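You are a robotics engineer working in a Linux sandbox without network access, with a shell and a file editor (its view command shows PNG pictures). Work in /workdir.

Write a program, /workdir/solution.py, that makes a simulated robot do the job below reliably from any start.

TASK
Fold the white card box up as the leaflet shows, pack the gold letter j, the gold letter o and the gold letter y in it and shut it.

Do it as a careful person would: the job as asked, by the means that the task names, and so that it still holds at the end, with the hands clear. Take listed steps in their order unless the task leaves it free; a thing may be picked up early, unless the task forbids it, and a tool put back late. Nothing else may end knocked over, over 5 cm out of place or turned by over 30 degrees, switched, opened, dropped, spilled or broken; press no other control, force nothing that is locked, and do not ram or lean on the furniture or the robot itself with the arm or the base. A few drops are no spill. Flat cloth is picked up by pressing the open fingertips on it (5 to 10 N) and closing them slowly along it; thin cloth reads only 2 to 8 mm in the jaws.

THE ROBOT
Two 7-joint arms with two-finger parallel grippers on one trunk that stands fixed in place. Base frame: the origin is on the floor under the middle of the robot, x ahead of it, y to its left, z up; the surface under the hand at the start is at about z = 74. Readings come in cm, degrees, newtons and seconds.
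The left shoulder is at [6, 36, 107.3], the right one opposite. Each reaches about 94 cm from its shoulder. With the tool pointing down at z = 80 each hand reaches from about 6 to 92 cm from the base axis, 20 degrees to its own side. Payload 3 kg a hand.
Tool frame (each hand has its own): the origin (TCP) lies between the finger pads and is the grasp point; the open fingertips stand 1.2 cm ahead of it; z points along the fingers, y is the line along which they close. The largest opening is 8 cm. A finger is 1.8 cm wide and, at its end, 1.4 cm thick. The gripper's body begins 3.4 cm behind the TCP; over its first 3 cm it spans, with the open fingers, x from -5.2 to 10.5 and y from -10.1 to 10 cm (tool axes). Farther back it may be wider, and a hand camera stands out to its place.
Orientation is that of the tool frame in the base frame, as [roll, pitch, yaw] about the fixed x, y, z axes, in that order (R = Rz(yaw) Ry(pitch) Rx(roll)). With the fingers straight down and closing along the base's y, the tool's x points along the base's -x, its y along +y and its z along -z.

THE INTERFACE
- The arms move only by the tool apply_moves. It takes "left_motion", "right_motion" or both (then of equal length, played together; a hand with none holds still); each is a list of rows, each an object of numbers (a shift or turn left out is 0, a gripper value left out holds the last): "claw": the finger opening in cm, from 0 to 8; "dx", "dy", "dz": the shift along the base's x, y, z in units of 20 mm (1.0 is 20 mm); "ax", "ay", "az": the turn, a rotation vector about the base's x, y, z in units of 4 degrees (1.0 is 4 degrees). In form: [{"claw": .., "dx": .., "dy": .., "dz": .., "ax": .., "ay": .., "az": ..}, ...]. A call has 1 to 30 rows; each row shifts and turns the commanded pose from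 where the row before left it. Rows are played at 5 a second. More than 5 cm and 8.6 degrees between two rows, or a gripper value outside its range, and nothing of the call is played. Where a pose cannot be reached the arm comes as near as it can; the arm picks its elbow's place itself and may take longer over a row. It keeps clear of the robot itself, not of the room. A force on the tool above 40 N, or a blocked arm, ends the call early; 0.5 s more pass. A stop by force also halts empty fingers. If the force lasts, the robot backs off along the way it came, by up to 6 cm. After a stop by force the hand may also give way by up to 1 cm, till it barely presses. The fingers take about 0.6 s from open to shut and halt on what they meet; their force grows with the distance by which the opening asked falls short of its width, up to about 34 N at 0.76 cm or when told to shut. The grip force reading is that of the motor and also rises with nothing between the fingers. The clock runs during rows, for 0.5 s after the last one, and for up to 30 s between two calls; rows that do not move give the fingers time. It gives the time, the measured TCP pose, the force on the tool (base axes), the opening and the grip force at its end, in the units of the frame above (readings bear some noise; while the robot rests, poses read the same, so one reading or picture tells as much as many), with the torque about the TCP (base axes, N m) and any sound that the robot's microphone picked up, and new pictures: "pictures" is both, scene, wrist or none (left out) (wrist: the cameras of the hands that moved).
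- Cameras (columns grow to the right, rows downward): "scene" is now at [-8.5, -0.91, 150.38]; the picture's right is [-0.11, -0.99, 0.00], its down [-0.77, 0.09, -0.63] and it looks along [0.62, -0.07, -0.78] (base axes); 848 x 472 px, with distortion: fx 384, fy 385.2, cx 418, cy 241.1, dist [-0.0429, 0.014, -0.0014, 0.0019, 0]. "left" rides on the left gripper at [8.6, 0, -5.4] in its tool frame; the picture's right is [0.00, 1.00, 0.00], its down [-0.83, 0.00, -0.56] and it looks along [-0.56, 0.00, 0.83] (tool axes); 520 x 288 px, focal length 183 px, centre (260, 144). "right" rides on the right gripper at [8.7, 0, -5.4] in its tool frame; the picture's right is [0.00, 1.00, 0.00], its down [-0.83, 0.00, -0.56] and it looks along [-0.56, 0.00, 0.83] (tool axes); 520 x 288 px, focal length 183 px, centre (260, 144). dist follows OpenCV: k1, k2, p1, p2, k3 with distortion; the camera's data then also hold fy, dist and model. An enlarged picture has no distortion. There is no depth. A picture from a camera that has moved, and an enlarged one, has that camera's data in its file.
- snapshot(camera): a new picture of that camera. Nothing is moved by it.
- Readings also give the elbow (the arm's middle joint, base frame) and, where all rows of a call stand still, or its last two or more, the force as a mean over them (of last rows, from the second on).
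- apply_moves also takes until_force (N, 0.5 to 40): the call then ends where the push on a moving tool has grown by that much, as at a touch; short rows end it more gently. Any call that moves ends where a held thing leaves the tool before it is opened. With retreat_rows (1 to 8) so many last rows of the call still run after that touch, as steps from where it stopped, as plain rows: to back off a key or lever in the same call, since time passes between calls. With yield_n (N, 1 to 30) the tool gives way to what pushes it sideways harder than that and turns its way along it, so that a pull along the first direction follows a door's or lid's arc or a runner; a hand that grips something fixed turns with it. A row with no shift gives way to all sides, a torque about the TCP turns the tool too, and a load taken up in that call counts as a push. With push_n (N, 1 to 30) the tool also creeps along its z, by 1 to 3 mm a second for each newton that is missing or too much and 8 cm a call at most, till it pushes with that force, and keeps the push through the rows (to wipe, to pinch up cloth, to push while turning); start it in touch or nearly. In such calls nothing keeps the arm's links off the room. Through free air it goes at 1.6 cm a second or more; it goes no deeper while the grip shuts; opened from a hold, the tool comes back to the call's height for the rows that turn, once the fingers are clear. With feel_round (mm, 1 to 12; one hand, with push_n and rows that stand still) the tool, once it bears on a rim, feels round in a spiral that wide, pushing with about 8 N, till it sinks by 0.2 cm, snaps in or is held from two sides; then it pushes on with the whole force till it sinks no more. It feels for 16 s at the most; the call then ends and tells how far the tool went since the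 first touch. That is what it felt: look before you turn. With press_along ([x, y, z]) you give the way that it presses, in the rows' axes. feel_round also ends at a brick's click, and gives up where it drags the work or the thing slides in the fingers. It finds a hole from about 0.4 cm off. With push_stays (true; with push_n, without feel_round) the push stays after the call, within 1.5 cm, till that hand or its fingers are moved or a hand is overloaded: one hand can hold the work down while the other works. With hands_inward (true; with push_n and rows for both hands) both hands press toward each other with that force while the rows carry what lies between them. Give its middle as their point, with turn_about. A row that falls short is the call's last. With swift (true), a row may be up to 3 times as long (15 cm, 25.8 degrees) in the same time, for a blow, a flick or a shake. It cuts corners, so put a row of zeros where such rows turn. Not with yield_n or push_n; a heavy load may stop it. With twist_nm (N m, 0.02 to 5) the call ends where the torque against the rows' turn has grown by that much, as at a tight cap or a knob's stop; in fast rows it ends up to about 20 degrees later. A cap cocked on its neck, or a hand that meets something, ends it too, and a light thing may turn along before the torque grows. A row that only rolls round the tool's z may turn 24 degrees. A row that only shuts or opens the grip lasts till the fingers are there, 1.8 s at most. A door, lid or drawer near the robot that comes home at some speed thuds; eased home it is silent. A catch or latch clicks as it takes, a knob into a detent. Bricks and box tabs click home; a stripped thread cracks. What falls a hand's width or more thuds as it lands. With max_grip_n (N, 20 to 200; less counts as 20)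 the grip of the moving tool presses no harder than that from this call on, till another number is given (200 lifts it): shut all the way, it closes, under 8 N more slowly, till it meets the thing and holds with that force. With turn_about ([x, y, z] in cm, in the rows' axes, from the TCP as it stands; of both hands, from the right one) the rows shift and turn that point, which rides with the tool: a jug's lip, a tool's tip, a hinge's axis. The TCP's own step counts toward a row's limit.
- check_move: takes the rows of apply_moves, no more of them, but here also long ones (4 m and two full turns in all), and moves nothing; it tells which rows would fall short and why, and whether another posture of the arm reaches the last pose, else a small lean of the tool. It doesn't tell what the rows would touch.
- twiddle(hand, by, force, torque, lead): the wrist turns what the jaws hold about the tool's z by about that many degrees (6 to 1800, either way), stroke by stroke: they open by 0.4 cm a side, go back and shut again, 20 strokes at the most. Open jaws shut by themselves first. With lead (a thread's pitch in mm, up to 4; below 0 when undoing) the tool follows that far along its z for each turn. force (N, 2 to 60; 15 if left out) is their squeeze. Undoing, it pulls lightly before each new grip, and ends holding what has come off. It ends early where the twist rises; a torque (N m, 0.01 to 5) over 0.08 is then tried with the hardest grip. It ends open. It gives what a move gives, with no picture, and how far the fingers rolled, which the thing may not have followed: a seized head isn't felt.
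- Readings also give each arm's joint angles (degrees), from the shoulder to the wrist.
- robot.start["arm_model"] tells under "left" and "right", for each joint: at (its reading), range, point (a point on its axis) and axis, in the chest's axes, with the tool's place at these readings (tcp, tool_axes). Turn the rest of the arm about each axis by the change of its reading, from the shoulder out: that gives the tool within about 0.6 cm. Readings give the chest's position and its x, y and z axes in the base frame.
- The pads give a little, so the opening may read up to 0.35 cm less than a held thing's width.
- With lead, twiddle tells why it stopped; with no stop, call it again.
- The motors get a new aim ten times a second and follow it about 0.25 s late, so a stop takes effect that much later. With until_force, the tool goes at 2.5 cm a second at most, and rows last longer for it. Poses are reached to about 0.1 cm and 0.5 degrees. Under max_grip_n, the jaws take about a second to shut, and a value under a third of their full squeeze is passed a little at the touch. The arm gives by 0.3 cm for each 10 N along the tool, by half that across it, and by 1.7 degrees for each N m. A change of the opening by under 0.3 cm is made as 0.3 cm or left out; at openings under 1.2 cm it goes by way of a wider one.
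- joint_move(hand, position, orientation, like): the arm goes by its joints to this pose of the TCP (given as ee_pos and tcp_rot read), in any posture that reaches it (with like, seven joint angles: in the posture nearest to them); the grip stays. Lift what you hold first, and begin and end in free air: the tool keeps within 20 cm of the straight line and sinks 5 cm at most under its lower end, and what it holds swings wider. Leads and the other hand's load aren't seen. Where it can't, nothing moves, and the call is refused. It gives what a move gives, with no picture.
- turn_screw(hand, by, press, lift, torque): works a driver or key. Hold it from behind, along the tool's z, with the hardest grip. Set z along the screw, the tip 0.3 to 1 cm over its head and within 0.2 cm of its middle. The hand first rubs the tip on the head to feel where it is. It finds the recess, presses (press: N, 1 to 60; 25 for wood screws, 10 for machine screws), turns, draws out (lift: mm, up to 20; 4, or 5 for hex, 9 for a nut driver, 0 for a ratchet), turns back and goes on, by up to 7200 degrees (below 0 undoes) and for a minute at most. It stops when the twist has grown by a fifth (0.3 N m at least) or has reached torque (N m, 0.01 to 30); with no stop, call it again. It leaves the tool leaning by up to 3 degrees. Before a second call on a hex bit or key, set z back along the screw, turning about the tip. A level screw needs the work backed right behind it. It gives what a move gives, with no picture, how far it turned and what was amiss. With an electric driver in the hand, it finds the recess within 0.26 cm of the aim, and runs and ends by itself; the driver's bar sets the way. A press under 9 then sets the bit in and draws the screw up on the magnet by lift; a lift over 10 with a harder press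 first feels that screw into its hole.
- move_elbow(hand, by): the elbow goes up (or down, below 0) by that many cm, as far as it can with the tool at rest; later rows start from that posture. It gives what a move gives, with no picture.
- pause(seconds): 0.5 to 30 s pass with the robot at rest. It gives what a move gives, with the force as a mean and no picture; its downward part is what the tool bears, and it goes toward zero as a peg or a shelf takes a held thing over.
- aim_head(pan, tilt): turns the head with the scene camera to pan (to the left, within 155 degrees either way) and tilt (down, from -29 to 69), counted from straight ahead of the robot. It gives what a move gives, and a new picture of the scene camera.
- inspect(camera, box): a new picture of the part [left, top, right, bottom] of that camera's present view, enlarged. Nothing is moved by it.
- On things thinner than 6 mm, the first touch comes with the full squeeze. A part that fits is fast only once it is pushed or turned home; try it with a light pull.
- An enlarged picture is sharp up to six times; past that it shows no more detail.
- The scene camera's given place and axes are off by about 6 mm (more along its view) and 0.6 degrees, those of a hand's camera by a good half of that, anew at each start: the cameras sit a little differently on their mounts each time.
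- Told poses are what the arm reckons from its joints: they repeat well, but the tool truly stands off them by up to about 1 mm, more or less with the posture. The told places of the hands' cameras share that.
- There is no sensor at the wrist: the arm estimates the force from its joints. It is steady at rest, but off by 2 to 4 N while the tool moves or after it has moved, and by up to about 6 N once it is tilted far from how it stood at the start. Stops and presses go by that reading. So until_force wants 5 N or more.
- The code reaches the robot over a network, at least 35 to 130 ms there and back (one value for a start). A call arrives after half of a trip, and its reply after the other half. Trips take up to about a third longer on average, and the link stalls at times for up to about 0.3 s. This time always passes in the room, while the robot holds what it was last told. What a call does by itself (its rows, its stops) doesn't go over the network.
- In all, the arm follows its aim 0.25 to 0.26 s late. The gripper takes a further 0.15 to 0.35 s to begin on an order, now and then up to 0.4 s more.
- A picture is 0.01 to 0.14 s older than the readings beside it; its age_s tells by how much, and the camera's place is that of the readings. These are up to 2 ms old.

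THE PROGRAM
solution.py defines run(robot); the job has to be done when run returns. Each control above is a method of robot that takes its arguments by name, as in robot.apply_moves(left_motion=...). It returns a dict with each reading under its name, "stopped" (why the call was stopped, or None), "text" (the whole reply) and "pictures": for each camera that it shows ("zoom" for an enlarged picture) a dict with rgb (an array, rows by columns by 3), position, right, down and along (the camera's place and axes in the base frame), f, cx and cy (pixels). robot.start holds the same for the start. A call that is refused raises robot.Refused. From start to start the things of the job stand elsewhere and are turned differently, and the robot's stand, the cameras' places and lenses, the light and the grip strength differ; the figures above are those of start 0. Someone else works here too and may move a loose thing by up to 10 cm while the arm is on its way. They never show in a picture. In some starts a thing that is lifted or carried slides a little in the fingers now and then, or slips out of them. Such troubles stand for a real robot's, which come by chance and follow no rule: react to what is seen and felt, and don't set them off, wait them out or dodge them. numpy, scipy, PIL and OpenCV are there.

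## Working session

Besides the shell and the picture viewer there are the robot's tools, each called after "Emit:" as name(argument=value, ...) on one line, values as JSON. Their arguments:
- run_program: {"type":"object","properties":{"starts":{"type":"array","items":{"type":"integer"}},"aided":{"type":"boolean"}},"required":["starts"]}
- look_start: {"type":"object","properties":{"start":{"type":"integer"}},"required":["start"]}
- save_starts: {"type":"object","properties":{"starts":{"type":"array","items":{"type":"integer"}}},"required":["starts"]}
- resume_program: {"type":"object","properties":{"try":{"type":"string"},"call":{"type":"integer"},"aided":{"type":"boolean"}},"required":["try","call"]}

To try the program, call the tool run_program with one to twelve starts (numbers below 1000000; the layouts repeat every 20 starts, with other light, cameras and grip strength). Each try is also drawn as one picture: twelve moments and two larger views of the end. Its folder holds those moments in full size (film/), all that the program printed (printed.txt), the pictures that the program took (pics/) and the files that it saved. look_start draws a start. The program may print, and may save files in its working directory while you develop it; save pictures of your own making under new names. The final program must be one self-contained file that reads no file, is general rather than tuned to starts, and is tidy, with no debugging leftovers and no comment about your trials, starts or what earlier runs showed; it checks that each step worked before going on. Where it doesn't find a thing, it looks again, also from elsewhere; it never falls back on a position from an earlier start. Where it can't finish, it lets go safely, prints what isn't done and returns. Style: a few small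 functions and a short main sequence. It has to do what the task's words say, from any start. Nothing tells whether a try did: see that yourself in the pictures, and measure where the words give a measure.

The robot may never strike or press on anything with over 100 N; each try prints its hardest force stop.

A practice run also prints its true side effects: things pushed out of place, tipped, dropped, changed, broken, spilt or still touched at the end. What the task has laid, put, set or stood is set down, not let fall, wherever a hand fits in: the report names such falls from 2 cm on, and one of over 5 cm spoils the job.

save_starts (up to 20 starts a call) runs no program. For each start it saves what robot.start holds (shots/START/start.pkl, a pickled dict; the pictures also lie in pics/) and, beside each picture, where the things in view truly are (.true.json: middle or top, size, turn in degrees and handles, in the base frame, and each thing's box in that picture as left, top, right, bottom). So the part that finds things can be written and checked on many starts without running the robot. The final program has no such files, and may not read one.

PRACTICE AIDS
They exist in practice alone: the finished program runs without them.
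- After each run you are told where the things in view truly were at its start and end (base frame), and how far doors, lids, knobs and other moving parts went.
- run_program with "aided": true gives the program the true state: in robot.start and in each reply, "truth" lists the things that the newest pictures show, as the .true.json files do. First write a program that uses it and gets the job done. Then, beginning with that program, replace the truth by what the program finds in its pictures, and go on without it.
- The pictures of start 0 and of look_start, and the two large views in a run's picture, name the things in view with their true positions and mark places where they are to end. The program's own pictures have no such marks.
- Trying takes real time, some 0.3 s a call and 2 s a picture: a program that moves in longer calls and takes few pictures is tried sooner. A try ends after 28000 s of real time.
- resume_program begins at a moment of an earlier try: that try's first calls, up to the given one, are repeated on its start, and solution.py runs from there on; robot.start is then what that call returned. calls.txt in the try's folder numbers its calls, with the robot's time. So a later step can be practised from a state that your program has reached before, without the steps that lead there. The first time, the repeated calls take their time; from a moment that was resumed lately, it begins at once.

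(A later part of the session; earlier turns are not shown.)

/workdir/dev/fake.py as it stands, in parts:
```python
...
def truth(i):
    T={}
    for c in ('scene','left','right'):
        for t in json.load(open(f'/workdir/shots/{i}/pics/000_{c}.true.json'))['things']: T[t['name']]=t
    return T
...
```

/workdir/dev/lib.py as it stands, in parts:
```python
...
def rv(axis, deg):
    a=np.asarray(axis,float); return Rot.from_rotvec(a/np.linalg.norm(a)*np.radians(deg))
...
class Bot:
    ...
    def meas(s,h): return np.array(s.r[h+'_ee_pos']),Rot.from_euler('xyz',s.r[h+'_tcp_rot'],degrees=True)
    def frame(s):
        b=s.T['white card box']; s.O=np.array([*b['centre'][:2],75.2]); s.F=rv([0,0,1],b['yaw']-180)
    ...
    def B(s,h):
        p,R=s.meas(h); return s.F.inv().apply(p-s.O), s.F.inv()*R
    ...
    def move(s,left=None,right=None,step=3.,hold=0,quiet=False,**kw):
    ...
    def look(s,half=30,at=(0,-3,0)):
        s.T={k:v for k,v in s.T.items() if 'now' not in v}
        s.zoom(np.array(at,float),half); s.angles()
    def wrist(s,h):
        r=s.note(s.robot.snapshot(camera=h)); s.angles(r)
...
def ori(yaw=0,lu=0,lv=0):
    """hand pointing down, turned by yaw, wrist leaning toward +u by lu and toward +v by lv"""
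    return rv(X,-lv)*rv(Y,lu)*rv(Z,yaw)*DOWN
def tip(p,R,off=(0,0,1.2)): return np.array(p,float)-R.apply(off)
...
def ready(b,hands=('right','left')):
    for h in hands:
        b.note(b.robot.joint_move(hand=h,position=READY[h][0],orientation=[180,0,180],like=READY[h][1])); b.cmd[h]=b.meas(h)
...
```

```bash
cd /workdir; cat dev/lib.py; cat dev/st_sides.py; tail -30 solution.py
```

```text
import numpy as np, cv2, json
from scipy.spatial.transform import Rotation as Rot, Slerp
np.set_printoptions(suppress=True, precision=2, linewidth=200)
def rv(axis, deg):
    a=np.asarray(axis,float); return Rot.from_rotvec(a/np.linalg.norm(a)*np.radians(deg))
DOWN=Rot.from_euler('xyz',[180,0,180],degrees=True)
class Bot:
    def __init__(s,robot):
        s.robot=robot; s.r=robot.start; s.T={}; s.note(s.r)
        s.cmd={h:s.meas(h) for h in('left','right')}
        s.O=np.zeros(3); s.F=Rot.identity(); s.n=0
    def note(s,r):
        if 'left_ee_pos' in r: s.r=r
        for t in r.get('truth') or []: s.T[t['name'].replace('white card box ','')]=t
        return r
    def meas(s,h): return np.array(s.r[h+'_ee_pos']),Rot.from_euler('xyz',s.r[h+'_tcp_rot'],degrees=True)
    def frame(s):
        b=s.T['white card box']; s.O=np.array([*b['centre'][:2],75.2]); s.F=rv([0,0,1],b['yaw']-180)
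    def W(s,p,R): return s.O+s.F.apply(p), s.F*R
    def B(s,h):
        p,R=s.meas(h); return s.F.inv().apply(p-s.O), s.F.inv()*R
    def force(s,h): return s.F.inv().apply(s.r[h+'_contact_force'])
    def rows(s,h,way,step,n=None):
        p0,R0=s.cmd[h]; segs=[]
        for w in way:
            p,R=s.W(w[0],w[1]); d=p-p0; a=(R*R0.inv()).as_rotvec(degrees=True)
            segs.append((d,a,w[2] if len(w)>2 else None,max(1,int(np.ceil(max(np.linalg.norm(d)/step,np.linalg.norm(a)/8.4))))));p0,R0=p,R
        return segs
    def move(s,left=None,right=None,step=3.,hold=0,quiet=False,**kw):
        ways={h:(w if isinstance(w,list) else [w]) for h,w in(('left',left),('right',right)) if w is not None}
        segs={h:s.rows(h,w,step) for h,w in ways.items()}
        m=max(len(v) for v in segs.values()); rows={h:[] for h in ways}
        for i in range(m):
            n=max(v[i][3] for v in segs.values() if i<len(v))
            for h,v in segs.items():
                if i>=len(v): rows[h]+=[{'dx':0.}]*n; continue
                d,a,c,_=v[i]; row=dict(zip(('dx','dy','dz','ax','ay','az'),map(float,[*(d/n/2),*(a/n/4)])))
                if c is not None: row['claw']=float(c)
                rows[h]+=[row]*n
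        for h in rows: rows[h]+=[{'dx':0.}]*hold
        N=len(next(iter(rows.values())))
        for i in range(0,N,30):
            k=dict(kw)
            if i+30<N: k.pop('pictures',None)
            r=s.note(s.robot.apply_moves(**{h+'_motion':v[i:i+30] for h,v in rows.items()},**k))
            if r['stopped']: break
        for h,w in ways.items():
            s.cmd[h]=s.meas(h) if (r['stopped'] or 'push_n' in kw) else s.W(*w[-1][:2])
            if np.linalg.norm(s.cmd[h][0]-s.meas(h)[0])>.3 and np.linalg.norm(s.force(h))<5.5: print('   SHORT',h,s.B(h)[0]-w[-1][0]); s.cmd[h]=s.meas(h)
            if not quiet:
                p,R=s.B(h); e=np.degrees((R*w[-1][1].inv()).magnitude())
                print(f"[{r['clock']:.0f}] {h} at {p} err {p-np.array(w[-1][0])} {e:.1f}deg F {s.force(h)} gap {r[h+'_finger_gap']}")
        extra=[l for l in r['text'].split('\n') if not l.startswith(('left_','right_','clock','chest','head','left joints allow','right joints allow','stopped in row','hardest press','stops so far'))]
        if (r['stopped'] and 'as much as was asked' not in r['stopped']) or extra: print('   STOP',(r['stopped'] or '')[:70],[e[:260] for e in extra])
        return r
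    def zoom(s,p,half=20,cam='scene'):
        c=s.cam if cam=='scene' else s.note(s.robot.snapshot(camera=cam))['pictures'][cam]
        d=s.O+s.F.apply(p)-c['position']; z=d@c['along']; x=d@c['right']/z*c['f']+c['cx']; y=d@c['down']/z*c['f']+c['cy']; w=half/z*c['f']
        H,Wd=c['rgb'].shape[:2]
        return s.note(s.robot.inspect(camera=cam,box=[int(max(0,x-w)),int(max(0,y-w*.56)),int(min(Wd,x+w)),int(min(H,y+w*.56))]))['pictures']['zoom']
    @property
    def cam(s):
        if not hasattr(s,'_cam'):
            s._cam=(s.robot.start.get('pictures') or {}).get('scene') or s.note(s.robot.snapshot(camera='scene'))['pictures']['scene']
        return s._cam
    def angles(s,r=None):
        L=(r or {}).get('truth') or list(s.T.values())
        print('   ',' '.join(f"{''.join(w[0] for w in t['name'][15:].split()) if t['name'][15:]!='lid' else 'lid'}={t['now']:.0f}" for t in sorted(L,key=lambda t:t['name']) if abs(t.get('now',0))>.7),[(t['centre'],t['yaw'],t['tilt']) for t in L if t['name']=='white card box'])
    def look(s,half=30,at=(0,-3,0)):
        s.T={k:v for k,v in s.T.items() if 'now' not in v}
        s.zoom(np.array(at,float),half); s.angles()
    def wrist(s,h):
        r=s.note(s.robot.snapshot(camera=h)); s.angles(r)
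X,Y,Z=np.eye(3)
def ori(yaw=0,lu=0,lv=0):
    """hand pointing down, turned by yaw, wrist leaning toward +u by lu and toward +v by lv"""
    return rv(X,-lv)*rv(Y,lu)*rv(Z,yaw)*DOWN
def tip(p,R,off=(0,0,1.2)): return np.array(p,float)-R.apply(off)
import re
BOXES=[(68,-19.8,6),(62.8,-24.3,4),(67.6,-10,0),(56.5,-12,-3),(43,-17.3,0),(47,-5.7,-6),(57.3,-2,-1)]
def check(b,L,R,verbose=False):
    rows={}
    n=max(len(L),len(R))
    for h,way in(('left',L),('right',R)):
        way=list(way)+[way[-1]]*(n-len(way)); rows[h+'_motion']=[]
        for d,a,c,_ in b.rows(h,way,99):
            row=dict(zip(('dx','dy','dz','ax','ay','az'),map(float,[*(d/2),*(a/4)])))
            if c is not None: row['claw']=float(c)
            rows[h+'_motion'].append(row)
    r=b.robot.check_move(**rows)
    if verbose: print({k:v for k,v in r.items() if k!='truth'})
    return r['text']
def J(b,tag=''):
    print('   ',tag,*[f"{h[0]} q {np.round(b.r[h+'_joint angles']).astype(int)} el {np.round(b.r[h+'_elbow']).astype(int)}" for h in('left','right')])
READY={'left':([50,16,98],[-65,53,98,133,-57,71,65]),'right':([50,-30,98],[-89,54,103,140,-57,70,49])}
def ready(b,hands=('right','left')):
    for h in hands:
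        b.note(b.robot.joint_move(hand=h,position=READY[h][0],orientation=[180,0,180],like=READY[h][1])); b.cmd[h]=b.meas(h)
def brief(t):
    if 'every row' in t: return 'ok'
    return ' | '.join(f"{h[0]}{r} {w[:22]} {d}" for h,r,w,d in re.findall(r'(left|right) hand would fall short:.*?row (\d+)[^(]*\((?:row \d+: )?(?:the arm )?([^;]*);[^\d]*([\d.]+)',t,re.S)) or t[:300]
def pin(b,h,u,v,R,G=8,low=(.9,0,1.2)):
    P=lambda z:(tip([u,v,z],R,low),R,G)
    b.move(**{h:P(.8)},quiet=True)
    b.move(**{h:P(-.6)},until_force=6,step=.15,quiet=True)
    b.move(**{h:b.B(h)},push_n=25,push_stays=True,press_along=[0,0,-1],hold=6,quiet=True)
def touch(b,h,P,z0=.5,z1=-1.6):
    b.move(**{h:P(z0)},quiet=True)
    b.move(**{h:P(z1)},until_force=6,step=.15,quiet=True)
    return b.B(h)[0][2]-P(0)[0][2]
def shift(b,d):
    R=ori(0,-10); P=lambda u,z:(tip([u,-3,z],R,(.9,0,1.2)),R,8)
    b.move(right=P(14.7,7),quiet=True)
    z=touch(b,'right',lambda z:P(14.7,z))+.04
    b.move(right=[P(14.7,z),P(14-d,z),P(14.7-d,z),P(14.7-d,2)],step=.4,quiet=True)
    b.O=b.O+b.F.apply([-d,0,0])
def lift_side(b,h,s,v):
    l0=-4
    def P(u,z,lean=l0):
        R=ori(0,s*lean,s*2)*DOWN.inv()*ori(20)
        return (tip([s*u,v,z],R,(s*.9,s*1.35,1.2)),R,0)
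    b.move(**{h:P(14.7,2)},quiet=True)
    z=touch(b,h,lambda z:P(14.7,z))+.03
    z=max(z,-.6)
    b.move(**{h:P(14.7,z)},quiet=True)
    b.move(**{h:P(13.2,z)},until_force=6,step=.1,quiet=True)
    e=s*(b.B(h)[0][0]-P(0,0)[0][0]); print('board',z,'edge',e,b.force(h))
    r=5.35-.6
    b.move(**{h:P(e-.6,z)},step=.2,hold=1)
    b.move(**{h:[P(e-5.35+r*np.cos(t),z+r*np.sin(t)) for t in np.radians([4,8,12,17,22,28,34,40])]},step=.3,hold=1)
    b.wrist(h)
    b.move(**{h:[P(e-2.7,3.6,4),P(e-4.1,4,10)]},step=.4,hold=1)
    b.wrist(h)
    b.move(**{h:[P(e+.5,4,l0)]},step=1,quiet=True)
def sides(b,dbg=True):
    RL=ori(-90,0,20); RR=ori(90,0,-20); RF=ori(0,-7)
    shift(b,3)
    b.move(left=([-4,6,7],RL,8),quiet=True)
    pin(b,'left',-4,5,RL)
    lift_side(b,'right',1,4)
    b.move(left=[([-4,6,9],RL),([-15.6,1,6],ori(0,0),0)],right=[([14,-1,9],RF),([7,-8,10],ori(45),8),([3,-6,6],RR,8)],quiet=True)
    pin(b,'right',3,-5,RR)
    lift_side(b,'left',-1,-4)
    b.move(right=[([3,-6,9],RR),([7,-8,10],ori(45),8),([14,0,9],RF,6)],quiet=True)
    G=6
    def P(s,u,z,lean):
        R=ori(0,s*lean,0)
        return (tip([s*u,0,z],R,(s*.9,0,1.2)),R,G)
    def both(L,**k): return b.move(left=[P(-1,u,z,ln) for u,z,ln,lf in L],right=[P(1,u,z,lf) for u,z,ln,lf in L],**k)
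    both([(14,5,4,-2),(14,2,4,-2)],quiet=True); b.wrist('right')
    both([(12.5,2.3,8,2),(11,3.3,14,5),(9,4,20,10)],step=.5,hold=2)
    if dbg: b.wrist('right')
    r=4.6
    arc=lambda a,ln,lf:(8.65+r*np.cos(np.radians(a))+.15*np.sin(np.radians(a)),.15+r*np.sin(np.radians(a))-.15*np.cos(np.radians(a)),ln,lf)
    both([arc(100,24,14),arc(110,26,18),arc(120,28,22),arc(130,30,25),arc(141,32,28)],step=.5,hold=10)
    if dbg: b.wrist('right')
    both([arc(120,28,22),(9,6.5,20,12),(13,9,10,2)],step=1,quiet=True)
    if dbg: b.wrist('right')
    b.move(**{h:[P(e-2.7,3.6,4),P(e-4.1,4,10)]},step=.4,hold=1)
    b.wrist(h)
    b.move(**{h:[P(e+.5,4,l0)]},step=1,quiet=True)
def sides(b,dbg=True):
    RL=ori(-90,0,20); RR=ori(90,0,-20); RF=ori(0,-7)
    shift(b,3)
    b.move(left=([-4,6,7],RL,8),quiet=True)
    pin(b,'left',-4,5,RL)
    lift_side(b,'right',1,4)
    b.move(left=[([-4,6,9],RL),([-15.6,1,6],ori(0,0),0)],right=[([14,-1,9],RF),([7,-8,10],ori(45),8),([3,-6,6],RR,8)],quiet=True)
    pin(b,'right',3,-5,RR)
    lift_side(b,'left',-1,-4)
    b.move(right=[([3,-6,9],RR),([7,-8,10],ori(45),8),([14,0,9],RF,6)],quiet=True)
    G=6
    def P(s,u,z,lean):
        R=ori(0,s*lean,0)
        return (tip([s*u,0,z],R,(s*.9,0,1.2)),R,G)
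    def both(L,**k): return b.move(left=[P(-1,u,z,ln) for u,z,ln,lf in L],right=[P(1,u,z,lf) for u,z,ln,lf in L],**k)
    both([(14,5,4,-2),(14,2,4,-2)],quiet=True); b.wrist('right')
    both([(12.5,2.3,8,2),(11,3.3,14,5),(9,4,20,10)],step=.5,hold=2)
    if dbg: b.wrist('right')
    r=4.6
    arc=lambda a,ln,lf:(8.65+r*np.cos(np.radians(a))+.15*np.sin(np.radians(a)),.15+r*np.sin(np.radians(a))-.15*np.cos(np.radians(a)),ln,lf)
    both([arc(100,24,14),arc(110,26,18),arc(120,28,22),arc(130,30,25),arc(141,32,28)],step=.5,hold=10)
    if dbg: b.wrist('right')
    both([arc(120,28,22),(9,6.5,20,12),(13,9,10,2)],step=1,quiet=True)
    if dbg: b.wrist('right')
def run(robot):
    b=Bot(robot); b.frame(); ready(b)
    sides(b)
```

View /workdir/start0/pics/000_scene.png

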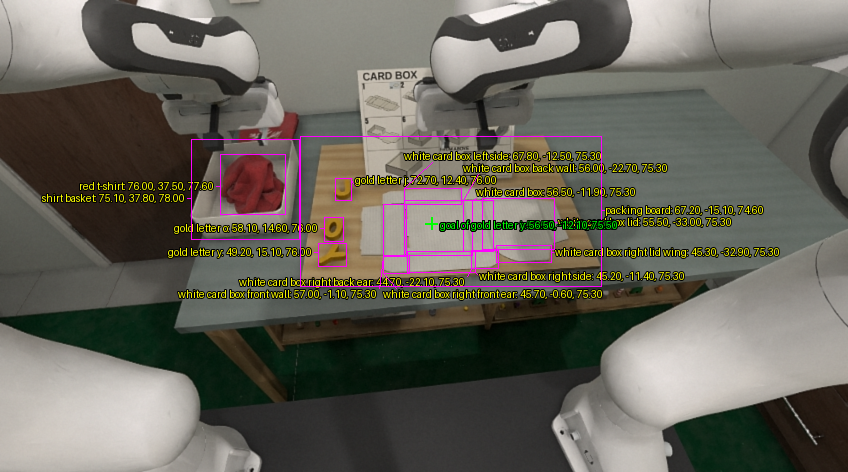

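Emit:
run_program(starts=[0], aided=true)

```text
start 0: the program ran to its end; ended at 86 s after 45 calls; force stops 0; side effects: none; picture: runs/032_start0/film.png
truly, at the start (base frame, cm): white card box middle [56.5, -11.9, 75.3], turned 177.0 degrees; gold letter j middle [72.7, 12.4, 76.0], turned -86.0 degrees; white card box inside top [56.5, -12.1, 75.5], turned 177.0 degrees; gold letter o middle [58.1, 14.6, 76.0], turned -97.0 degrees; gold letter y middle [49.2, 15.1, 76.0], turned -148.0 degrees; white card box right side middle [45.2, -11.4, 75.3], turned to -0.0 degrees (shut 90.0, open 0.0); white card box right back ear middle [44.7, -22.1, 75.3], turned to 0.0 degrees (shut 90.0, open 0.0); white card box back wall middle [56.0, -22.7, 75.3], turned to -0.0 degrees (shut 90.0, open 0.0); red t-shirt middle [76.0, 37.5, 77.6], its own corners (two of the hem, then the upper outer ends) [[75.6, 45.4, 74.5], [76.4, 38.2, 74.5], [66.2, 32.6, 74.5], [83.7, 43.0, 74.5]], the middle of its top edge [73.7, 29.1, 74.9], 20% lying open; shirt basket middle [75.1, 37.8, 78.0], turned -180.0 degrees; white card box right front ear middle [45.7, -0.6, 75.3], turned to -0.0 degrees (shut 90.0, open 0.0); white card box right lid wing middle [45.3, -32.9, 75.3], turned to 0.0 degrees (shut 90.0, open 0.0); white card box front wall middle [57.0, -1.1, 75.3], turned to -0.0 degrees (shut 90.0, open 0.0); white card box lid middle [55.5, -33.0, 75.3], turned to 0.0 degrees (shut 90.0, open 0.0); white card box left side middle [67.8, -12.5, 75.3], turned to -0.0 degrees (shut 90.0, open 0.0); packing board middle [67.2, -15.1, 74.6], turned -93.0 degrees
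truly, at the end (base frame, cm): white card box middle [51.3, -11.6, 75.3], turned 178.0 degrees; gold letter j middle [72.7, 12.4, 76.0], turned -86.0 degrees; gold letter o middle [58.1, 14.6, 76.0], turned -97.0 degrees; gold letter y middle [49.2, 15.1, 76.0], turned -148.0 degrees; white card box right side middle [40.0, -11.2, 75.6], turned to 5.2 degrees (shut 90.0, open 0.0); white card box left side middle [62.1, -12.1, 76.9], turned to 34.8 degrees (shut 90.0, open 0.0); packing board middle [67.2, -15.1, 74.6], turned -93.0 degrees; white card box right front ear middle [40.5, -0.4, 75.6], turned to 0.0 degrees (shut 90.0, open 0.0); white card box right back ear middle [39.6, -21.9, 75.6], turned to 0.1 degrees (shut 90.0, open 0.0); white card box left back ear middle [61.7, -22.8, 76.9], turned to 0.1 degrees (shut 90.0, open 0.0); white card box left front ear middle [62.6, -1.3, 76.9], turned to 0.0 degrees (shut 90.0, open 0.0); box leaflet middle [82.8, -15.9, 88.5], turned -93.0 degrees; white card box front wall middle [51.7, -0.8, 75.4], turned to 0.0 degrees (shut 90.0, open 0.0); white card box back wall middle [50.9, -22.5, 75.3], turned to 0.0 degrees (shut 90.0, open 0.0); white card box wall top middle [51.9, 2.2, 75.4], turned to -0.0 degrees (shut 90.0, open 0.0); white card box inner wall middle [52.0, 5.1, 75.4], turned to -0.0 degrees (shut 90.0, open 0.0)
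truly, parts that move: white card box right side turns from 90 (shut) to 0 (open) degrees: -0 at the start, -0 to 19.2 on the way, 5.2 at the end; white card box right back ear turns from 90 (shut) to 0 (open) degrees: 0 at the start, 0 to 0.1 on the way, 0.1 at the end; white card box back wall turns from 90 (shut) to 0 (open) degrees: -0 at the start, -0 to 0.2 on the way, 0 at the end; white card box right front ear turns from 90 (shut) to 0 (open) degrees: -0 at the start, -0 to -0 on the way, 0 at the end; white card box right lid wing turns from 90 (shut) to 0 (open) degrees: 0 at the start, 0 to 0 on the way, 0 at the end; white card box front wall turns from 90 (shut) to 0 (open) degrees: -0 at the start, -0 to -0 on the way, 0 at the end; white card box lid turns from 90 (shut) to 0 (open) degrees: 0 at the start, -0.1 to 0 on the way, -0.1 at the end; white card box left side turns from 90 (shut) to 0 (open) degrees: -0 at the start, -0 to 74.3 on the way, 34.8 at the end
board 0.16897450336534778 edge 14.016346085845019 [-0.83  0.46  1.5 ]
[35] right at [15.07  2.93  1.52] err [ 0.44 -0.16  0.03] 0.5deg F [12.68  0.76 -0.1 ] gap 0.0
[39] right at [13.87  2.91  4.72] err [ 0.35 -0.17  0.18] 0.4deg F [10.57 -1.05  2.8 ] gap 0.0
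    ls=38 [([53.5, -11.9, 75.3], 177.0, 0)]
[41] right at [11.46  3.06  5.11] err [ 0.05 -0.02  0.12] 0.3deg F [ 3.73 -0.41  2.9 ] gap 0.0
    ls=74 [([53.5, -11.9, 75.3], 177.0, 0)]
   SHORT left [-0.12 -0.02 -1.15]
board -0.6 edge 13.959719432660645 [-3.16  1.14  0.  ]
[63] left at [-14.99  -3.14   0.74] err [-0.41 -0.05  0.02] 0.5deg F [-11.32   1.91   0.4 ] gap 0.0
[67] left at [-14.55  -3.06   2.46] err [-1.08  0.02 -1.31] 0.5deg F [-10.42  -1.85  -1.6 ] gap 0.0
    ls=35 rs=19 [([53.7, -11.7, 75.3], 177.0, 0)]
[68] left at [-14.55  -3.06   2.47] err [-3.2   0.01 -2.52] 14.4deg F [-10.32  -1.74  -1.5 ] gap 0.0
   STOP  ['left hand out of reach, approached as far as the arm can: row 1 (row 1: the arm would meet the other arm; short by 0.3 cm and 2.0 degrees)']
    ls=35 rs=19 [([53.7, -11.7, 75.3], 177.0, 0)]
   SHORT left [-2.77  0.06 -2.4 ]
   SHORT right [-0.05  0.   -1.08]
    ls=35 rs=5 [([53.6, -11.7, 75.3], 177.0, 0)]
[78] left at [-10.18  -0.06   4.77] err [ 0.07 -0.06 -0.05] 0.3deg F [-2.5  -0.13  0.  ] gap 6.04
[78] right at [10.11 -0.05  5.04] err [ 0.02 -0.05  0.01] 0.3deg F [-0.27  1.29  2.5 ] gap 5.95
    ls=35 rs=5 [([51.3, -11.6, 75.3], 178.0, 0)]
[83] left at [-6.5  -0.05  3.71] err [ 0.07 -0.05  0.01] 0.6deg F [-2.93 -1.36 -0.1 ] gap 6.04
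[83] right at [6.52 0.03 3.82] err [-0.    0.03  0.02] 0.3deg F [-1.46  1.13  0.7 ] gap 5.95
    ls=35 rs=5 [([51.3, -11.6, 75.3], 178.0, 0)]
    ls=35 rs=5 [([51.3, -11.6, 75.3], 178.0, 0)]
```

```bash
cd /workdir; cat dev/fake.py; cat dev/coll.py; cat dev/kin.py | head -60
```

```text
import sys,io,contextlib,json,importlib.util,traceback
sys.path.insert(0,'/workdir/dev')
from coll import *
def truth(i):
    T={}
    for c in ('scene','left','right'):
        for t in json.load(open(f'/workdir/shots/{i}/pics/000_{c}.true.json'))['things']: T[t['name']]=t
    return T
class Fake:
    class Refused(Exception): pass
    def __init__(s,i):
        s.S=pickle.load(open(f'/workdir/shots/{i}/start.pkl','rb')); s.T=truth(i); s.n=0; s.log=[]
        s.q={h:np.array(s.S[h+'_joint angles']) for h in READY}; s.g={h:8 for h in READY}
        s.pose={h:(np.array(s.S[h+'_ee_pos']),Rot.from_euler('xyz',s.S[h+'_tcp_rot'],degrees=True)) for h in READY}
        b=s.T['white card box']; F=rv(Z,b['yaw']-180); c=np.array([*b['centre'][:2],75.2])+F.apply([26.4,-2.6,0]); yaw=b['yaw']-180
        if 'box leaflet' in s.T: c=np.array([*s.T['box leaflet']['centre'][:2],75.2]); yaw=s.T['box leaflet']['yaw']+90
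        s.leaf=(c,rv(Z,yaw)); s.start=dict(s.reply(),pictures=s.S['pictures'])
    def reply(s,stopped=None):
        r=dict(stopped=stopped,text='',clock=s.n,truth=list(s.T.values()),pictures=s.S['pictures'])
        for h in READY:
            r.update({h+'_ee_pos':s.pose[h][0].tolist(),h+'_tcp_rot':s.pose[h][1].as_euler('xyz',degrees=True).tolist(),h+'_contact_force':[0,0,0],h+'_finger_gap':s.g[h],h+'_joint angles':s.q[h].tolist(),h+'_elbow':[0,0,0]})
        return r
    def joint_move(s,hand,position,orientation,like=None):
        s.pose[hand]=(np.array(position,float),Rot.from_euler('xyz',orientation,degrees=True)); s.q[hand]=ik(hand,like if like is not None else s.q[hand],*s.pose[hand])[0]; return s.reply()
    def apply_moves(s,left_motion=None,right_motion=None,until_force=None,**k):
        s.n+=1; rows={h:m for h,m in(('left',left_motion),('right',right_motion)) if m}; N=len(next(iter(rows.values())))
        if until_force: N=max(1,int(N*.48))
        fr=[f for f in traceback.extract_stack() if 'solution' in f.filename and f.name not in('move','run','both','go')]; tag=f'{fr[0].name}:{fr[0].lineno}' if fr else 'run'
        acc=0
        for i in range(N):
            for h,m in rows.items():
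                r=m[i]; d=np.array([r.get(k,0) for k in('dx','dy','dz')])*2; a=np.array([r.get(k,0) for k in('ax','ay','az')])*4
                s.pose[h]=(s.pose[h][0]+d,Rot.from_rotvec(a,degrees=True)*s.pose[h][1]); s.g[h]=r.get('claw',s.g[h]); acc+=np.linalg.norm(d)+np.linalg.norm(a)*.3
            if acc<4 and i<N-1: continue
            acc=0
            for h in rows:
                s.q[h],e=ik(h,s.q[h],*s.pose[h],n=12); q=s.q[h]; rg=np.array(M[h]['range']); lim=np.minimum(q-rg[:,0],rg[:,1]-q); P=fk(h,q)[2]
                s.log.append(('reach',71.9-np.linalg.norm(P[4]-P[0])-(e*30 if e>.01 else 0),tag+h[0])); s.log.append(('joint',lim.min(),tag+h[0]+str(lim.argmin()+1)))
                S_,na=spheres(h,q,gap=s.g[h]); S_[:,:3]+=0; L=s.leaf[1].inv().apply(S_[:,:3]-s.leaf[0]); L[:,0]+=26.4
                t=np.clip(((L[:,0]-17)*.485+L[:,2]*.874),0,30.3); near=np.c_[17+.485*t,np.clip(L[:,1],-21,21),.874*t]
                s.log.append(('leaf',(np.linalg.norm(L-near,axis=1)*np.where((L[:,0]>near[:,0]+.01)&(L[:,2]<26)&(abs(L[:,1])<21),-1,1)-S_[:,3]).min(),tag+h[0]))
            c,w=clear(s.q['left'],s.q['right'],gl=s.g['left'],gr=s.g['right'],who=True); s.log.append(('arms',c,tag+w))
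        return s.reply('as much as was asked' if until_force else None)
    def __getattr__(s,k): return lambda *a,**kw:s.reply()
if __name__=='__main__':
    sp=importlib.util.spec_from_file_location('solution','/workdir/solution.py'); m=importlib.util.module_from_spec(sp); sp.loader.exec_module(m)
    for i in map(int,sys.argv[1:] or (10,3,16,13,12,15,4,0)):
        f=Fake(i)
        with contextlib.redirect_stdout(io.StringIO()): m.run(f)
        out=[]
        for k,th in(('arms',2),('leaf',1.2),('reach',1),('joint',5)):
            L={}
            for kk,v,t in f.log:
                if kk==k: L[t]=min(v,L.get(t,99))
            L=sorted((v,t) for t,v in L.items()); out.append(k+' '+' '.join(f'{v:.1f}@{t}' for j,(v,t) in enumerate(L[:4]) if j==0 or v<th))
        print(i,' | '.join(out))
from kin import *
def line(a,b,r,n=None):
    n=n or max(2,int(np.linalg.norm(b-a)/2.5)+1); return np.c_[np.linspace(a,b,n),np.full(n,r)]
def boxpts(lo,hi,r=.8):
    ax=[np.linspace(l+r,h-r,max(2,int((h-l)/2)+1)) for l,h in zip(lo,hi)]
    g=np.stack(np.meshgrid(*ax),-1).reshape(-1,3); return np.c_[g,np.full(len(g),r)]
HAND=np.vstack([boxpts((-2,-10.2,-6),(2,10.2,-3.4)),boxpts((-3,-10.2,-10),(3,10.2,-6)),boxpts((-5.2,-3,-9.7),(-2,3,-5.5)),boxpts((8,-1.35,-8.3),(10.8,1.35,-5)),boxpts((3,-1,-11),(9,1,-8))])
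PAR=dict(s=1,rf=5.5,rb=3.5,ob=7.5,rw=5,r6=5,r7=4.5,margin=2)
def spheres(h,q,par=PAR,gap=8):
    p,R,P,A=fk(h,q); w=P[4]; d=A[4]*np.sign(A[4]@(w-P[3])); y=A[5]*par['s']; z=R.apply(Z); f=p-z*20.7
    arm=np.vstack([line(P[0],P[2],6.5),line(P[2],P[3],6.5),line(P[3]-A[3]*6,P[3]+A[3]*6,6),line(P[3],w-d*28,6),line(w-d*28,w-d*20,par['rf']),line(w-d*20+y*3,w-d*8+y*par['ob'],par['rb']),line(w-d*8+y*par['ob'],w+y*par['ob'],par['rb']+1),
      line(w+y*4,w-y*1,par['rw']),line(w,f,par['r6']),line(f-z*2,f+z*8,par['r7'])])
    H=np.vstack([HAND]+[boxpts((-.9,s*(gap/2+.7)-.8,-3),(.9,s*(gap/2+.7)+.8,1.2)) for s in(-1,1)])
    return np.vstack([arm,np.c_[p+R.apply(H[:,:3]),H[:,3]]]),len(arm)
def clear(ql,qr,par=PAR,gl=8,gr=8,who=False):
    a,na=spheres('left',ql,par,gl); b,nb=spheres('right',qr,par,gr)
    D=np.linalg.norm(a[:,None,:3]-b[None,:,:3],axis=2)-a[:,3,None]-b[None,:,3]
    if who:
        i,j=np.unravel_index(D.argmin(),D.shape); return D.min(),('a' if i<na else 'h')+('a' if j<nb else 'h')
    return D.min()
Q0={h:ik(h,READY[h][1],np.array(READY[h][0],float),DOWN)[0] for h in READY}
if __name__=='__main__':
    data={(56.5,-12,0):[19.2,19.2,15.8,19.7,17.1,11],(68,-19.8,6):[23.2,23,20.6,26.5,23.1,None],(62.8,-24.3,4):[22.2,22.1,18.7,22.7,19.9,16.8],(43,-17.3,0):[17.1,17.1,14.4,16.9,14.3,9.8],(47,-5.7,-6):[14.2,14.1,12.3,15.5,13,8.8]}
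    cases=[]
    for (x,y,a),D in data.items():
        O=np.array([x,y,75.2]);F=rv(Z,a)
        for (yl,ll,yr,lr),d in zip(((0,0,90,0),(0,0,180,0),(0,0,180,12),(0,-12,0,-8),(0,-20,0,-8),(0,-20,0,10)),D):
            if d is None: continue
            ur=4 if yr else 15
            ql=ik('left',Q0['left'],O+F.apply([ur-d,0,1.3]),F*ori(yl,ll))[0]
            qr=ik('right',Q0['right'],O+F.apply([10,-15,10]),F*ori(yr/2))[0]; qr=ik('right',qr,O+F.apply([ur,0,1.3]),F*ori(yr,lr))[0]
            cases.append((ql,qr))
    for s in(1,-1):
        print(s,*['%.1f%s'%clear(*c,dict(PAR,s=s),who=True) for c in cases])
import numpy as np,pickle,sys
sys.path.insert(0,'/workdir/dev')
from lib import *
S=pickle.load(open('/workdir/shots/0/start.pkl','rb')); M=S['arm_model']; C=np.array([0,0,107.32])
def fk(h,q):
    m=M[h]; R=np.eye(3); t=C.copy(); P=[];A=[]
    for i in range(7):
        p=np.array(m['point'][i]); a=np.array(m['axis'][i]); a=a/np.linalg.norm(a)
        P.append(R@p+t); A.append(R@a)
        Ri=Rot.from_rotvec(a*np.radians(q[i]-m['at'][i])).as_matrix()
        t=t+R@(p-Ri@p); R=R@Ri
    return R@np.array(m['tcp'])+t, Rot.from_matrix(R@np.array(m['tool_axes']).T), np.array(P),np.array(A)
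def swivel(h,P):
    s,e,w=P[0],P[3],P[4]; n=(w-s)/np.linalg.norm(w-s); up=Z-n*(Z@n); up/=np.linalg.norm(up); side=np.cross(up,n)*(1 if h=='left' else -1)
    return np.degrees(np.arctan2((e-s)@side,(e-s)@up))
def ik(h,q,p,R,sw=None,n=60):
    q=np.array(q,float)
    for _ in range(n):
        p0,R0,P,A=fk(h,q)
        e=np.r_[(p-p0)/30,(R*R0.inv()).as_rotvec()]; Jm=np.vstack([np.cross(A,p0-P).T/30,A.T])
        if sw is not None:
            s0=swivel(h,P); g=[(swivel(h,fk(h,q+.1*np.eye(7)[i])[2])-s0)/.1 for i in range(7)]
            e=np.r_[e,np.radians(sw-s0)*.5]; Jm=np.vstack([Jm,np.array(g)*.5])
        if np.linalg.norm(e)<1e-4: break
        e*=min(1,.1/np.linalg.norm(e))
        q+=np.degrees(Jm.T@np.linalg.solve(Jm@Jm.T+1e-4*np.eye(len(e)),e))
    return q,np.linalg.norm(e)
if __name__=='__main__':
    for h,q,p in(('left',[-7,67,65,111,-71,60,89],[50,16,98]),('right',[-29,77,67,89,-81,64,60],[50,-30,98])):
        f=fk(h,q); print(h,f[0],f[2][3],swivel(h,f[2]))
        for sw in (None,40,50,60):
            q2,e=ik(h,q,np.array(p,float),DOWN,sw); f=fk(h,q2); print('  ',np.round(q2),round(e,4),f[2][3],round(swivel(h,f[2])))
```

```bash
cd /workdir
cat > dev/st1.py <<'E'
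TIP=np.array([[x,y,0] for x in(-.9,.9) for y in(-1.35,1.35)])
def reach(R,n): return (R.apply(TIP)@n).max()
def finger(p,R,n=None,claw=0):
    """closed fingertip: lowest point at p.z, foremost point along horizontal n at p"""
    p=np.array(p,float)+Z*reach(R,-Z)
    if n is not None: p=p-n*reach(R,n)
    return p-R.apply([0,0,1.2]),R,claw
def against(h,e1,e2,deg,r,R):
    t=np.radians(deg); d=np.cos(t)*e1+np.sin(t)*e2; n=np.cos(t)*e2-np.sin(t)*e1
    return np.array(h,float)+r*d-(.15+reach(R,n))*n-R.apply([0,0,1.2]),R,0
def up(w,dz): return (w[0]+Z*dz,*w[1:])
def pin(b,h,u,v,R,G=8,low=(.9,0,1.2)):
    P=lambda z:(tip([u,v,z],R,low),R,G)
    b.move(**{h:[P(7),P(.8)]},quiet=True)
    b.move(**{h:P(-.6)},until_force=6,step=.15,quiet=True)
    b.move(**{h:b.B(h)},push_n=25,push_stays=True,press_along=[0,0,-1],hold=6,quiet=True)
def rise(b,h,z):
    b.cmd[h]=b.meas(h); p,R=b.B(h); b.move(**{h:([p[0],p[1],z],R)},quiet=True)
def touch(b,h,P,z0=.5,z1=-1.6):
    b.move(**{h:P(z0)},quiet=True)
    b.move(**{h:P(z1)},until_force=6,step=.15,quiet=True)
    return b.B(h)[0][2]-P(0)[0][2]
def shift(b,d):
    R=ori(0,-10); P=lambda u,z:(tip([u,-3,z],R,(.9,0,1.2)),R,8)
    b.move(right=P(14.7,7),quiet=True)
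    z=touch(b,'right',lambda z:P(14.7,z))+.04
    b.move(right=[P(14.7,z),P(14-d,z),P(14.7-d,z),P(14.7-d,2)],step=.4,quiet=True)
    b.O=b.O+b.F.apply([-d,0,0])
def lift_side(b,h,s,v,lv=0):
    def P(u,z,lean=-4): return finger([s*u,v,z],ori(20,s*lean,lv+s*2),-s*X)
    b.move(**{h:[P(14.7,7),P(14.7,2)]},quiet=True)
    z=max(touch(b,h,lambda z:P(14.7,z))+.03,-.6)
    b.move(**{h:P(14.7,z)},quiet=True)
    b.move(**{h:P(13.2,z)},until_force=6,step=.1,quiet=True)
    e=s*(b.B(h)[0][0]-P(0,0)[0][0]); print('board %.2f edge %.2f'%(z,e))
    r=5.35-.6
    b.move(**{h:P(e-.6,z)},step=.2,hold=1,quiet=True)
    b.move(**{h:[P(e-5.35+r*np.cos(t),z+r*np.sin(t)) for t in np.radians([4,8,12,17,22,28,34,40])]+[P(e-2.7,z+3.5,0),P(e-4.1,4,4)]},step=.3,hold=1)
    b.move(**{h:[P(e+.5,4),P(e+.5,7)]},step=2,quiet=True)
def overfold(b,h,s,v):
    R=lambda lean:ori(15,s*lean,-10)
    P=lambda u,z,lean:finger([s*u,v,z],R(lean),-s*X)
    A=lambda a,lean:against([s*8.65,v,.15],s*X,Z,a,3.8,R(lean))
    b.move(**{h:[P(14.2,7.5,0),P(14.2,2.2,0)]},quiet=True)
    b.move(**{h:[P(13.1,2.2,0),P(12.5,3,2),P(11.4,3.8,4),P(10.1,4.2,6),A(95,8),A(110,10),A(125,12),A(135,14),A(142,15)]},step=.7,hold=3)
    b.move(**{h:[A(120,12),up(A(95,8),.5),P(10.5,7.5,5)]},step=1.5,quiet=True)
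def ear(b,h,s,t,R,top=137):
    A=lambda a:against([s*8.65,t*7.83,3.7],t*Y,-s*X,a,3.7,R)
    b.move(**{h:[up(A(-25),4),A(-25)]},quiet=True)
    b.move(**{h:[A(a) for a in np.linspace(-5,top,9)]},step=1,hold=2)
    b.move(**{h:[A(110),A(80),A(60),up(A(60),4)]},step=2,quiet=True)
def sides(b):
    RL=ori(-90,0,20)
    shift(b,3); rise(b,'right',8)
    pin(b,'left',-4,5,RL)
    lift_side(b,'right',1,4); b.wrist('right')
    b.move(right=[([14,-10,12],ori(20)),([-14,-10,12],ori(20))],quiet=True)
    rise(b,'left',8); pin(b,'left',4,5,RL)
    lift_side(b,'right',-1,3,-8); b.wrist('right')
    rise(b,'left',8); pin(b,'left',0,16.5,ori(-90,0,15))
    for s in(-1,1): overfold(b,'right',s,2); b.wrist('right')
    for s in(1,-1): ear(b,'right',s,-1,ori(90,0,-10)); b.wrist('right')
def pinch(b,h,s,v,R):
    P=lambda z,g,u=0:(np.array([s*(8.65+u),v,z]),R,g)
    b.move(**{h:[P(10,4,.4),P(4,4,.4),P(4,4,0)]},quiet=True)
    b.move(**{h:P(4,0)},hold=3)
    b.move(**{h:b.B(h)},push_n=12,push_stays=True,press_along=[0,0,-1],hold=5)
def front_ears(b):
    pinch(b,'right',1,-3.5,ori(90,0,-20))
    rise(b,'left',9)
    for s in(1,-1): ear(b,'left',s,1,ori(-90,0,20)); b.wrist('left')
E
cat dev/st1.py - <<'E' | dev/mk.sh
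def run(robot):
    b=Bot(robot); b.frame(); ready(b)
    sides(b); front_ears(b); b.look()
E
python3 dev/fake.py
```

```text
Traceback (most recent call last):
  File "/workdir/dev/fake.py", line 49, in <module>
    with contextlib.redirect_stdout(io.StringIO()): m.run(f)
                                                    ~~~~~^^^
  File "/workdir/solution.py", line 175, in run
    sides(b); front_ears(b); b.look()
                             ~~~~~~^^
  File "/workdir/solution.py", line 71, in look
    s.zoom(np.array(at,float),half); s.angles()
    ~~~~~~^^^^^^^^^^^^^^^^^^^^^^^^^
  File "/workdir/solution.py", line 60, in zoom
    return s.note(s.robot.inspect(camera=cam,box=[int(max(0,x-w)),int(max(0,y-w*.56)),int(min(Wd,x+w)),int(min(H,y+w*.56))]))['pictures']['zoom']
           ~~~~~~~~~~~~~~~~~~~~~~~~~~~~~~~~~~~~~~~~~~~~~~~~~~~~~~~~~~~~~~~~~~~~~~~~~~~~~~~~~~~~~~~~~~~~~~~~~~~~~~~~~~~~~~~~~~~~~~~~~~~~~~^^^^^^^^
KeyError: 'zoom'
```

```bash
cd /workdir; sed -i "s/pictures=s.S\['pictures'\])$/pictures=dict(s.S['pictures'],zoom=None))/" dev/fake.py; python3 dev/fake.py; grep -n "def " solution.py | tail -16
```

```text
10 arms -1.1@sides:157aa 1.7@sides:160hh | leaf 0.8@sides:155r | reach 1.2@front_ears:172l | joint 6.2@sides:159l2
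3 arms 0.2@sides:157aa 1.2@sides:157hh 1.7@sides:160hh | leaf 0.8@sides:155r | reach 2.4@front_ears:172l | joint 7.2@sides:159l2
16 arms -0.3@sides:157aa 1.1@sides:157hh 1.7@sides:160hh | leaf 0.8@sides:155r | reach 0.2@sides:157r | joint 8.6@sides:159l2
13 arms 1.1@sides:157hh 1.7@sides:160hh | leaf 0.8@sides:155r | reach 3.0@front_ears:172l | joint 8.1@sides:159l2
12 arms 1.1@sides:157hh 1.5@sides:157ah 1.7@sides:160hh | leaf 0.9@sides:155r | reach 18.7@front_ears:172l | joint -9.2@sides:163r4 -8.9@sides:158r4 -5.5@sides:160r4 -2.0@sides:162r4
15 arms 1.2@sides:157hh 1.7@sides:160hh | leaf 0.9@sides:155r | reach 14.6@sides:157r | joint 6.5@sides:162r7
4 arms 1.2@sides:157hh 1.7@sides:160hh | leaf 0.8@sides:155r | reach 5.0@sides:157r | joint 15.1@sides:159l2
0 arms 1.2@sides:157hh 1.7@sides:160hh | leaf 0.8@sides:155r | reach 9.7@sides:157r | joint 13.4@sides:159l2
103:def reach(R,n): return (R.apply(TIP)@n).max()
104:def finger(p,R,n=None,claw=0):
109:def against(h,e1,e2,deg,r,R):
112:def up(w,dz): return (w[0]+Z*dz,*w[1:])
113:def pin(b,h,u,v,R,G=8,low=(.9,0,1.2)):
118:def rise(b,h,z):
120:def touch(b,h,P,z0=.5,z1=-1.6):
124:def shift(b,d):
130:def lift_side(b,h,s,v,lv=0):
131:    def P(u,z,lean=-4): return finger([s*u,v,z],ori(20,s*lean,lv+s*2),-s*X)
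141:def overfold(b,h,s,v):
148:def ear(b,h,s,t,R,top=137):
153:def sides(b):
164:def pinch(b,h,s,v,R):
169:def front_ears(b):
173:def run(robot):
```

```bash
cd /workdir; cat > dev/lay.py <<'E'
from fake import *
for i in range(20):
    T=truth(i); b=T['white card box']; O=np.array(b['centre']); F=rv(Z,b['yaw']-180); f=lambda n:F.inv().apply(np.array(T[n]['centre'])-O)[:2] if n in T else None
    s=' '.join(f"{c}({T['gold letter '+c]['centre'][0]:.0f},{T['gold letter '+c]['centre'][1]:.0f}|{f('gold letter '+c)[0]:.0f},{f('gold letter '+c)[1]:.0f})" for c in 'joy' if 'gold letter '+c in T)
    print(i,O[:2],b['yaw']-180,s,'leaf',f('box leaflet'),'board',f('packing board'))
print(M['right']['range'])
E
cd dev; python3 lay.py
```

```text
0 [ 56.5 -11.9] -3.0 j(73,12|15,25) o(58,15|0,27) y(49,15|-9,27) leaf None board [10.85 -2.64]
1 [ 53.7 -10.5] -356.0 j(69,22|17,31) o(58,19|6,29) y(48,21|-3,32) leaf [29.63 -1.97] board [14.09 -0.68]
2 [ 56.1 -15.8] -355.0 j(67,11|13,26) o(53,12|-1,28) y(40,12|-14,29) leaf [26.47 -2.62] board [10.71 -2.64]
3 [ 62.8 -24.3] -356.0 j(74,3|14,27) o(82,9|22,32) y(52,8|-8,33) leaf None board None
4 [57.3 -2. ] -1.0 j(69,28|11,31) o(56,27|-1,29) y(66,20|8,23) leaf [26.45 -2.44] board [10.75 -2.51]
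5 [ 53.5 -14.7] 0.0 j(72,14|18,28) o(54,12|0,26) y(44,11|-10,26) leaf [26.4 -2.9] board [10.7 -2.8]
6 [ 44.9 -10.7] -4.0 j(62,17|15,29) o(46,19|-1,30) y(37,17|-10,27) leaf [26.54 -2.45] board [10.81 -2.65]
7 [53.1 -7.3] -360.0 j(71,23|18,30) o(61,16|8,24) y(40,18|-14,25) leaf None board [10.8 -2.7]
8 [60.2 -9.3] -358.0 j(78,20|19,29) o(60,17|0,27) y(70,16|11,25) leaf [26.42 -2.72] board [10.71 -2.68]
9 [ 51.1 -10.6] -5.0 j(62,24|7,36) o(49,24|-5,35) y(37,22|-17,32) leaf [25.26  9.64] board [9.79 7.38]
10 [ 68.  -19.8] -354.0 j(83,12|18,31) o(68,4|2,24) y(52,0|-14,21) leaf None board [10.78 -2.64]
11 [54.5 -9.1] -356.0 j(65,21|13,30) o(52,19|-1,28) y(40,16|-13,26) leaf None board None
12 [ 43.1 -17.3] -360.0 j(62,10|19,27) o(53,9|10,26) y(32,12|-11,30) leaf [26.5 -2.7] board [10.8 -2.7]
13 [ 61.3 -21.1] -3.0 j(78,3|15,25) o(62,2|-1,23) y(50,2|-13,23) leaf None board None
14 [52.7 -5. ] 0.0 j(64,19|11,24) o(48,22|-4,27) y(71,24|19,29) leaf [26.5 -2.8] board [10.8 -2.8]
15 [47.  -5.7] -6.0 j(61,19|11,26) o(50,18|0,23) y(38,22|-12,27) leaf [26.5  -2.44] board [10.83 -2.58]
16 [ 67.6 -10. ] 0.0 j(80,16|12,26) o(71,14|3,24) y(55,11|-13,21) leaf None board [10.8 -2.7]
17 [ 58.6 -14.7] -359.0 j(77,10|18,24) o(64,10|6,25) y(54,10|-4,24) leaf None board [10.75 -2.69]
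18 [ 48.3 -16.4] -357.0 j(67,16|21,31) o(59,8|12,24) y(36,4|-11,21) leaf [27.72  1.55] board [12.1   1.67]
19 [ 56.1 -10. ] -357.0 j(68,19|14,28) o(57,19|2,29) y(48,18|-6,28) leaf [26.51 -2.39] board [10.88 -2.57]
[[-164.0, 164.0], [-99.0, 99.0], [-164.0, 164.0], [6.0, 174.0], [-164.0, 164.0], [-33.0, 179.0], [-209.0, 119.0]]
```

```bash
cd /workdir; python3 - <<'E'
s=open('dev/st1.py').read()
s=s.replace("def P(u,z,lean=-4): return finger([s*u,v,z],ori(20,s*lean,lv+s*2),-s*X)","def P(u,z,lean=-9): return finger([s*u,v,z],ori(10,s*lean,lv),-s*X)")
s=s.replace("[P(e-2.7,z+3.5,0),P(e-4.1,4,4)]","[P(e-2.7,z+3.5,-6),P(e-3.7,4,-4)]")
s=s.replace("R=lambda lean:ori(15,s*lean,-10)","R=lambda lean:ori(10,s*(lean/2-7),-8)")
s=s.replace("""    shift(b,3); rise(b,'right',8)
    pin(b,'left',-4,5,RL)
    lift_side(b,'right',1,4); b.wrist('right')""","""    d=np.clip(b.O[0]-56,0,5)
    if d>1: shift(b,d); rise(b,'right',8)
    pin(b,'left',-7,5,RL)
    lift_side(b,'right',1,3,-5); b.wrist('right')""")
s=s.replace("lift_side(b,'right',-1,3,-8)","lift_side(b,'right',-1,4,-3)")
s=s.replace("pin(b,'left',0,16.5,ori(-90,0,15))","pin(b,'left',0,17,ori(-90,0,18))")
s=s.replace("ori(90,0,-10)); b.wrist","ori(90,-10*s,0)); b.wrist")
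open('dev/st1.py','w').write(s)
E
cat dev/st1.py - <<'E' | dev/mk.sh
def run(robot):
    b=Bot(robot); b.frame(); ready(b)
    sides(b); front_ears(b); b.look()
E
python3 dev/fake.py 10 3 16 13 12 6 18 15 4 0; sed -n 153,165p solution.py | cat -n | cut -c1-110
```

```text
10 arms -0.1@sides:161hh 1.8@sides:158hh | leaf 0.8@sides:156r | reach 2.6@front_ears:173l | joint 7.6@sides:160l2
3 arms -0.1@sides:161hh 1.8@sides:158hh | leaf 0.8@sides:156r | reach 3.8@front_ears:173l | joint 8.5@sides:160l2
16 arms -0.2@sides:161hh 1.8@sides:158hh | leaf 0.8@sides:156r | reach 1.9@sides:156r | joint 9.8@sides:160l2
13 arms -0.2@sides:161hh 1.8@sides:158hh | leaf 0.8@sides:156r | reach 4.5@front_ears:173l | joint 9.3@sides:160l2
12 arms -0.2@sides:161hh 1.8@sides:158hh | leaf -0.3@front_ears:173l 0.5@sides:158r | reach 16.7@front_ears:173l | joint -3.4@sides:159r4 1.5@sides:161r4
6 arms -0.2@sides:161hh 1.8@sides:158hh | leaf -0.3@front_ears:173l 0.6@sides:158r | reach 17.4@front_ears:173l | joint 4.6@sides:159r4
18 arms -0.2@sides:161hh 1.8@sides:158hh | leaf 0.9@front_ears:173l | reach 14.3@front_ears:173l | joint 6.6@sides:159r4
15 arms -0.1@sides:161hh 1.8@sides:158hh | leaf -0.3@front_ears:173l 0.5@sides:158r | reach 15.2@sides:158r | joint 12.9@sides:159r4
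4 arms -0.2@sides:161hh 1.8@sides:158hh | leaf 0.8@front_ears:173l 0.8@sides:156r | reach 6.5@sides:158r | joint 14.5@sides:160l2
0 arms -0.2@sides:161hh 1.8@sides:158hh | leaf -0.4@front_ears:173l 0.5@sides:158r | reach 8.3@front_ears:173l | joint 11.9@sides:160l2
     1	def sides(b):
     2	    RL=ori(-90,0,20)
     3	    d=np.clip(b.O[0]-56,0,5)
     4	    if d>1: shift(b,d); rise(b,'right',8)
     5	    pin(b,'left',-7,5,RL)
     6	    lift_side(b,'right',1,3,-5); b.wrist('right')
     7	    b.move(right=[([14,-10,12],ori(20)),([-14,-10,12],ori(20))],quiet=True)
     8	    rise(b,'left',8); pin(b,'left',4,5,RL)
     9	    lift_side(b,'right',-1,4,-3); b.wrist('right')
    10	    rise(b,'left',8); pin(b,'left',0,17,ori(-90,0,18))
    11	    for s in(-1,1): overfold(b,'right',s,2); b.wrist('right')
    12	    for s in(1,-1): ear(b,'right',s,-1,ori(90,-10*s,0)); b.wrist('right')
    13	def pinch(b,h,s,v,R):
```

```bash
cd /workdir; python3 - <<'E'
s=open('dev/st1.py').read()
s=s.replace("""    b.move(right=[([14,-10,12],ori(20)),([-14,-10,12],ori(20))],quiet=True)
    rise(b,'left',8); pin(b,'left',4,5,RL)
    lift_side(b,'right',-1,4,-3)""","""    rise(b,'left',9)
    b.move(right=[([12,-7,10],ori(10)),([-13,-7,10],ori(10,10))],left=[([-6,14,9],RL),([3,14,9],RL)],quiet=True)
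    pin(b,'left',3.5,6,ori(-110,0,15))
    lift_side(b,'right',-1,3.5,0)""")
s=s.replace("pin(b,'left',-7,5,RL)","pin(b,'left',-8,5.5,RL)")
s=s.replace("ear(b,'left',s,1,ori(-90,0,20))","ear(b,'left',s,1,ori(-90,-8*s,20))").replace("A(-25)","A(-18)")
open('dev/st1.py','w').write(s)
E
cat dev/st1.py - <<'E' | dev/mk.sh
def run(robot):
    b=Bot(robot); b.frame(); ready(b)
    sides(b); front_ears(b); b.look()
E
python3 dev/fake.py 10 3 16 12 6 15 0
```

```text
10 arms 1.2@sides:162hh | leaf 0.8@sides:156r | reach 3.1@sides:156r | joint 9.4@sides:161l2
3 arms 1.2@sides:162hh | leaf 0.8@sides:156r | reach 4.8@sides:161l | joint 10.3@sides:161l2
16 arms 1.2@sides:162hh | leaf 0.8@sides:156r | reach 1.9@sides:156r | joint 11.7@sides:161l2
12 arms 1.2@sides:162hh | leaf 0.5@sides:158r | reach 17.6@sides:161l | joint 5.7@sides:160r4
6 arms 1.2@sides:162hh | leaf 0.6@sides:158r | reach 18.6@sides:158r | joint 12.7@sides:165r4
15 arms 1.2@sides:162hh | leaf 0.5@sides:158r | reach 15.2@sides:158r | joint 19.7@sides:161l2
0 arms 1.2@sides:162hh | leaf 0.5@sides:158r | reach 9.9@sides:158r | joint 13.9@sides:161l2
```

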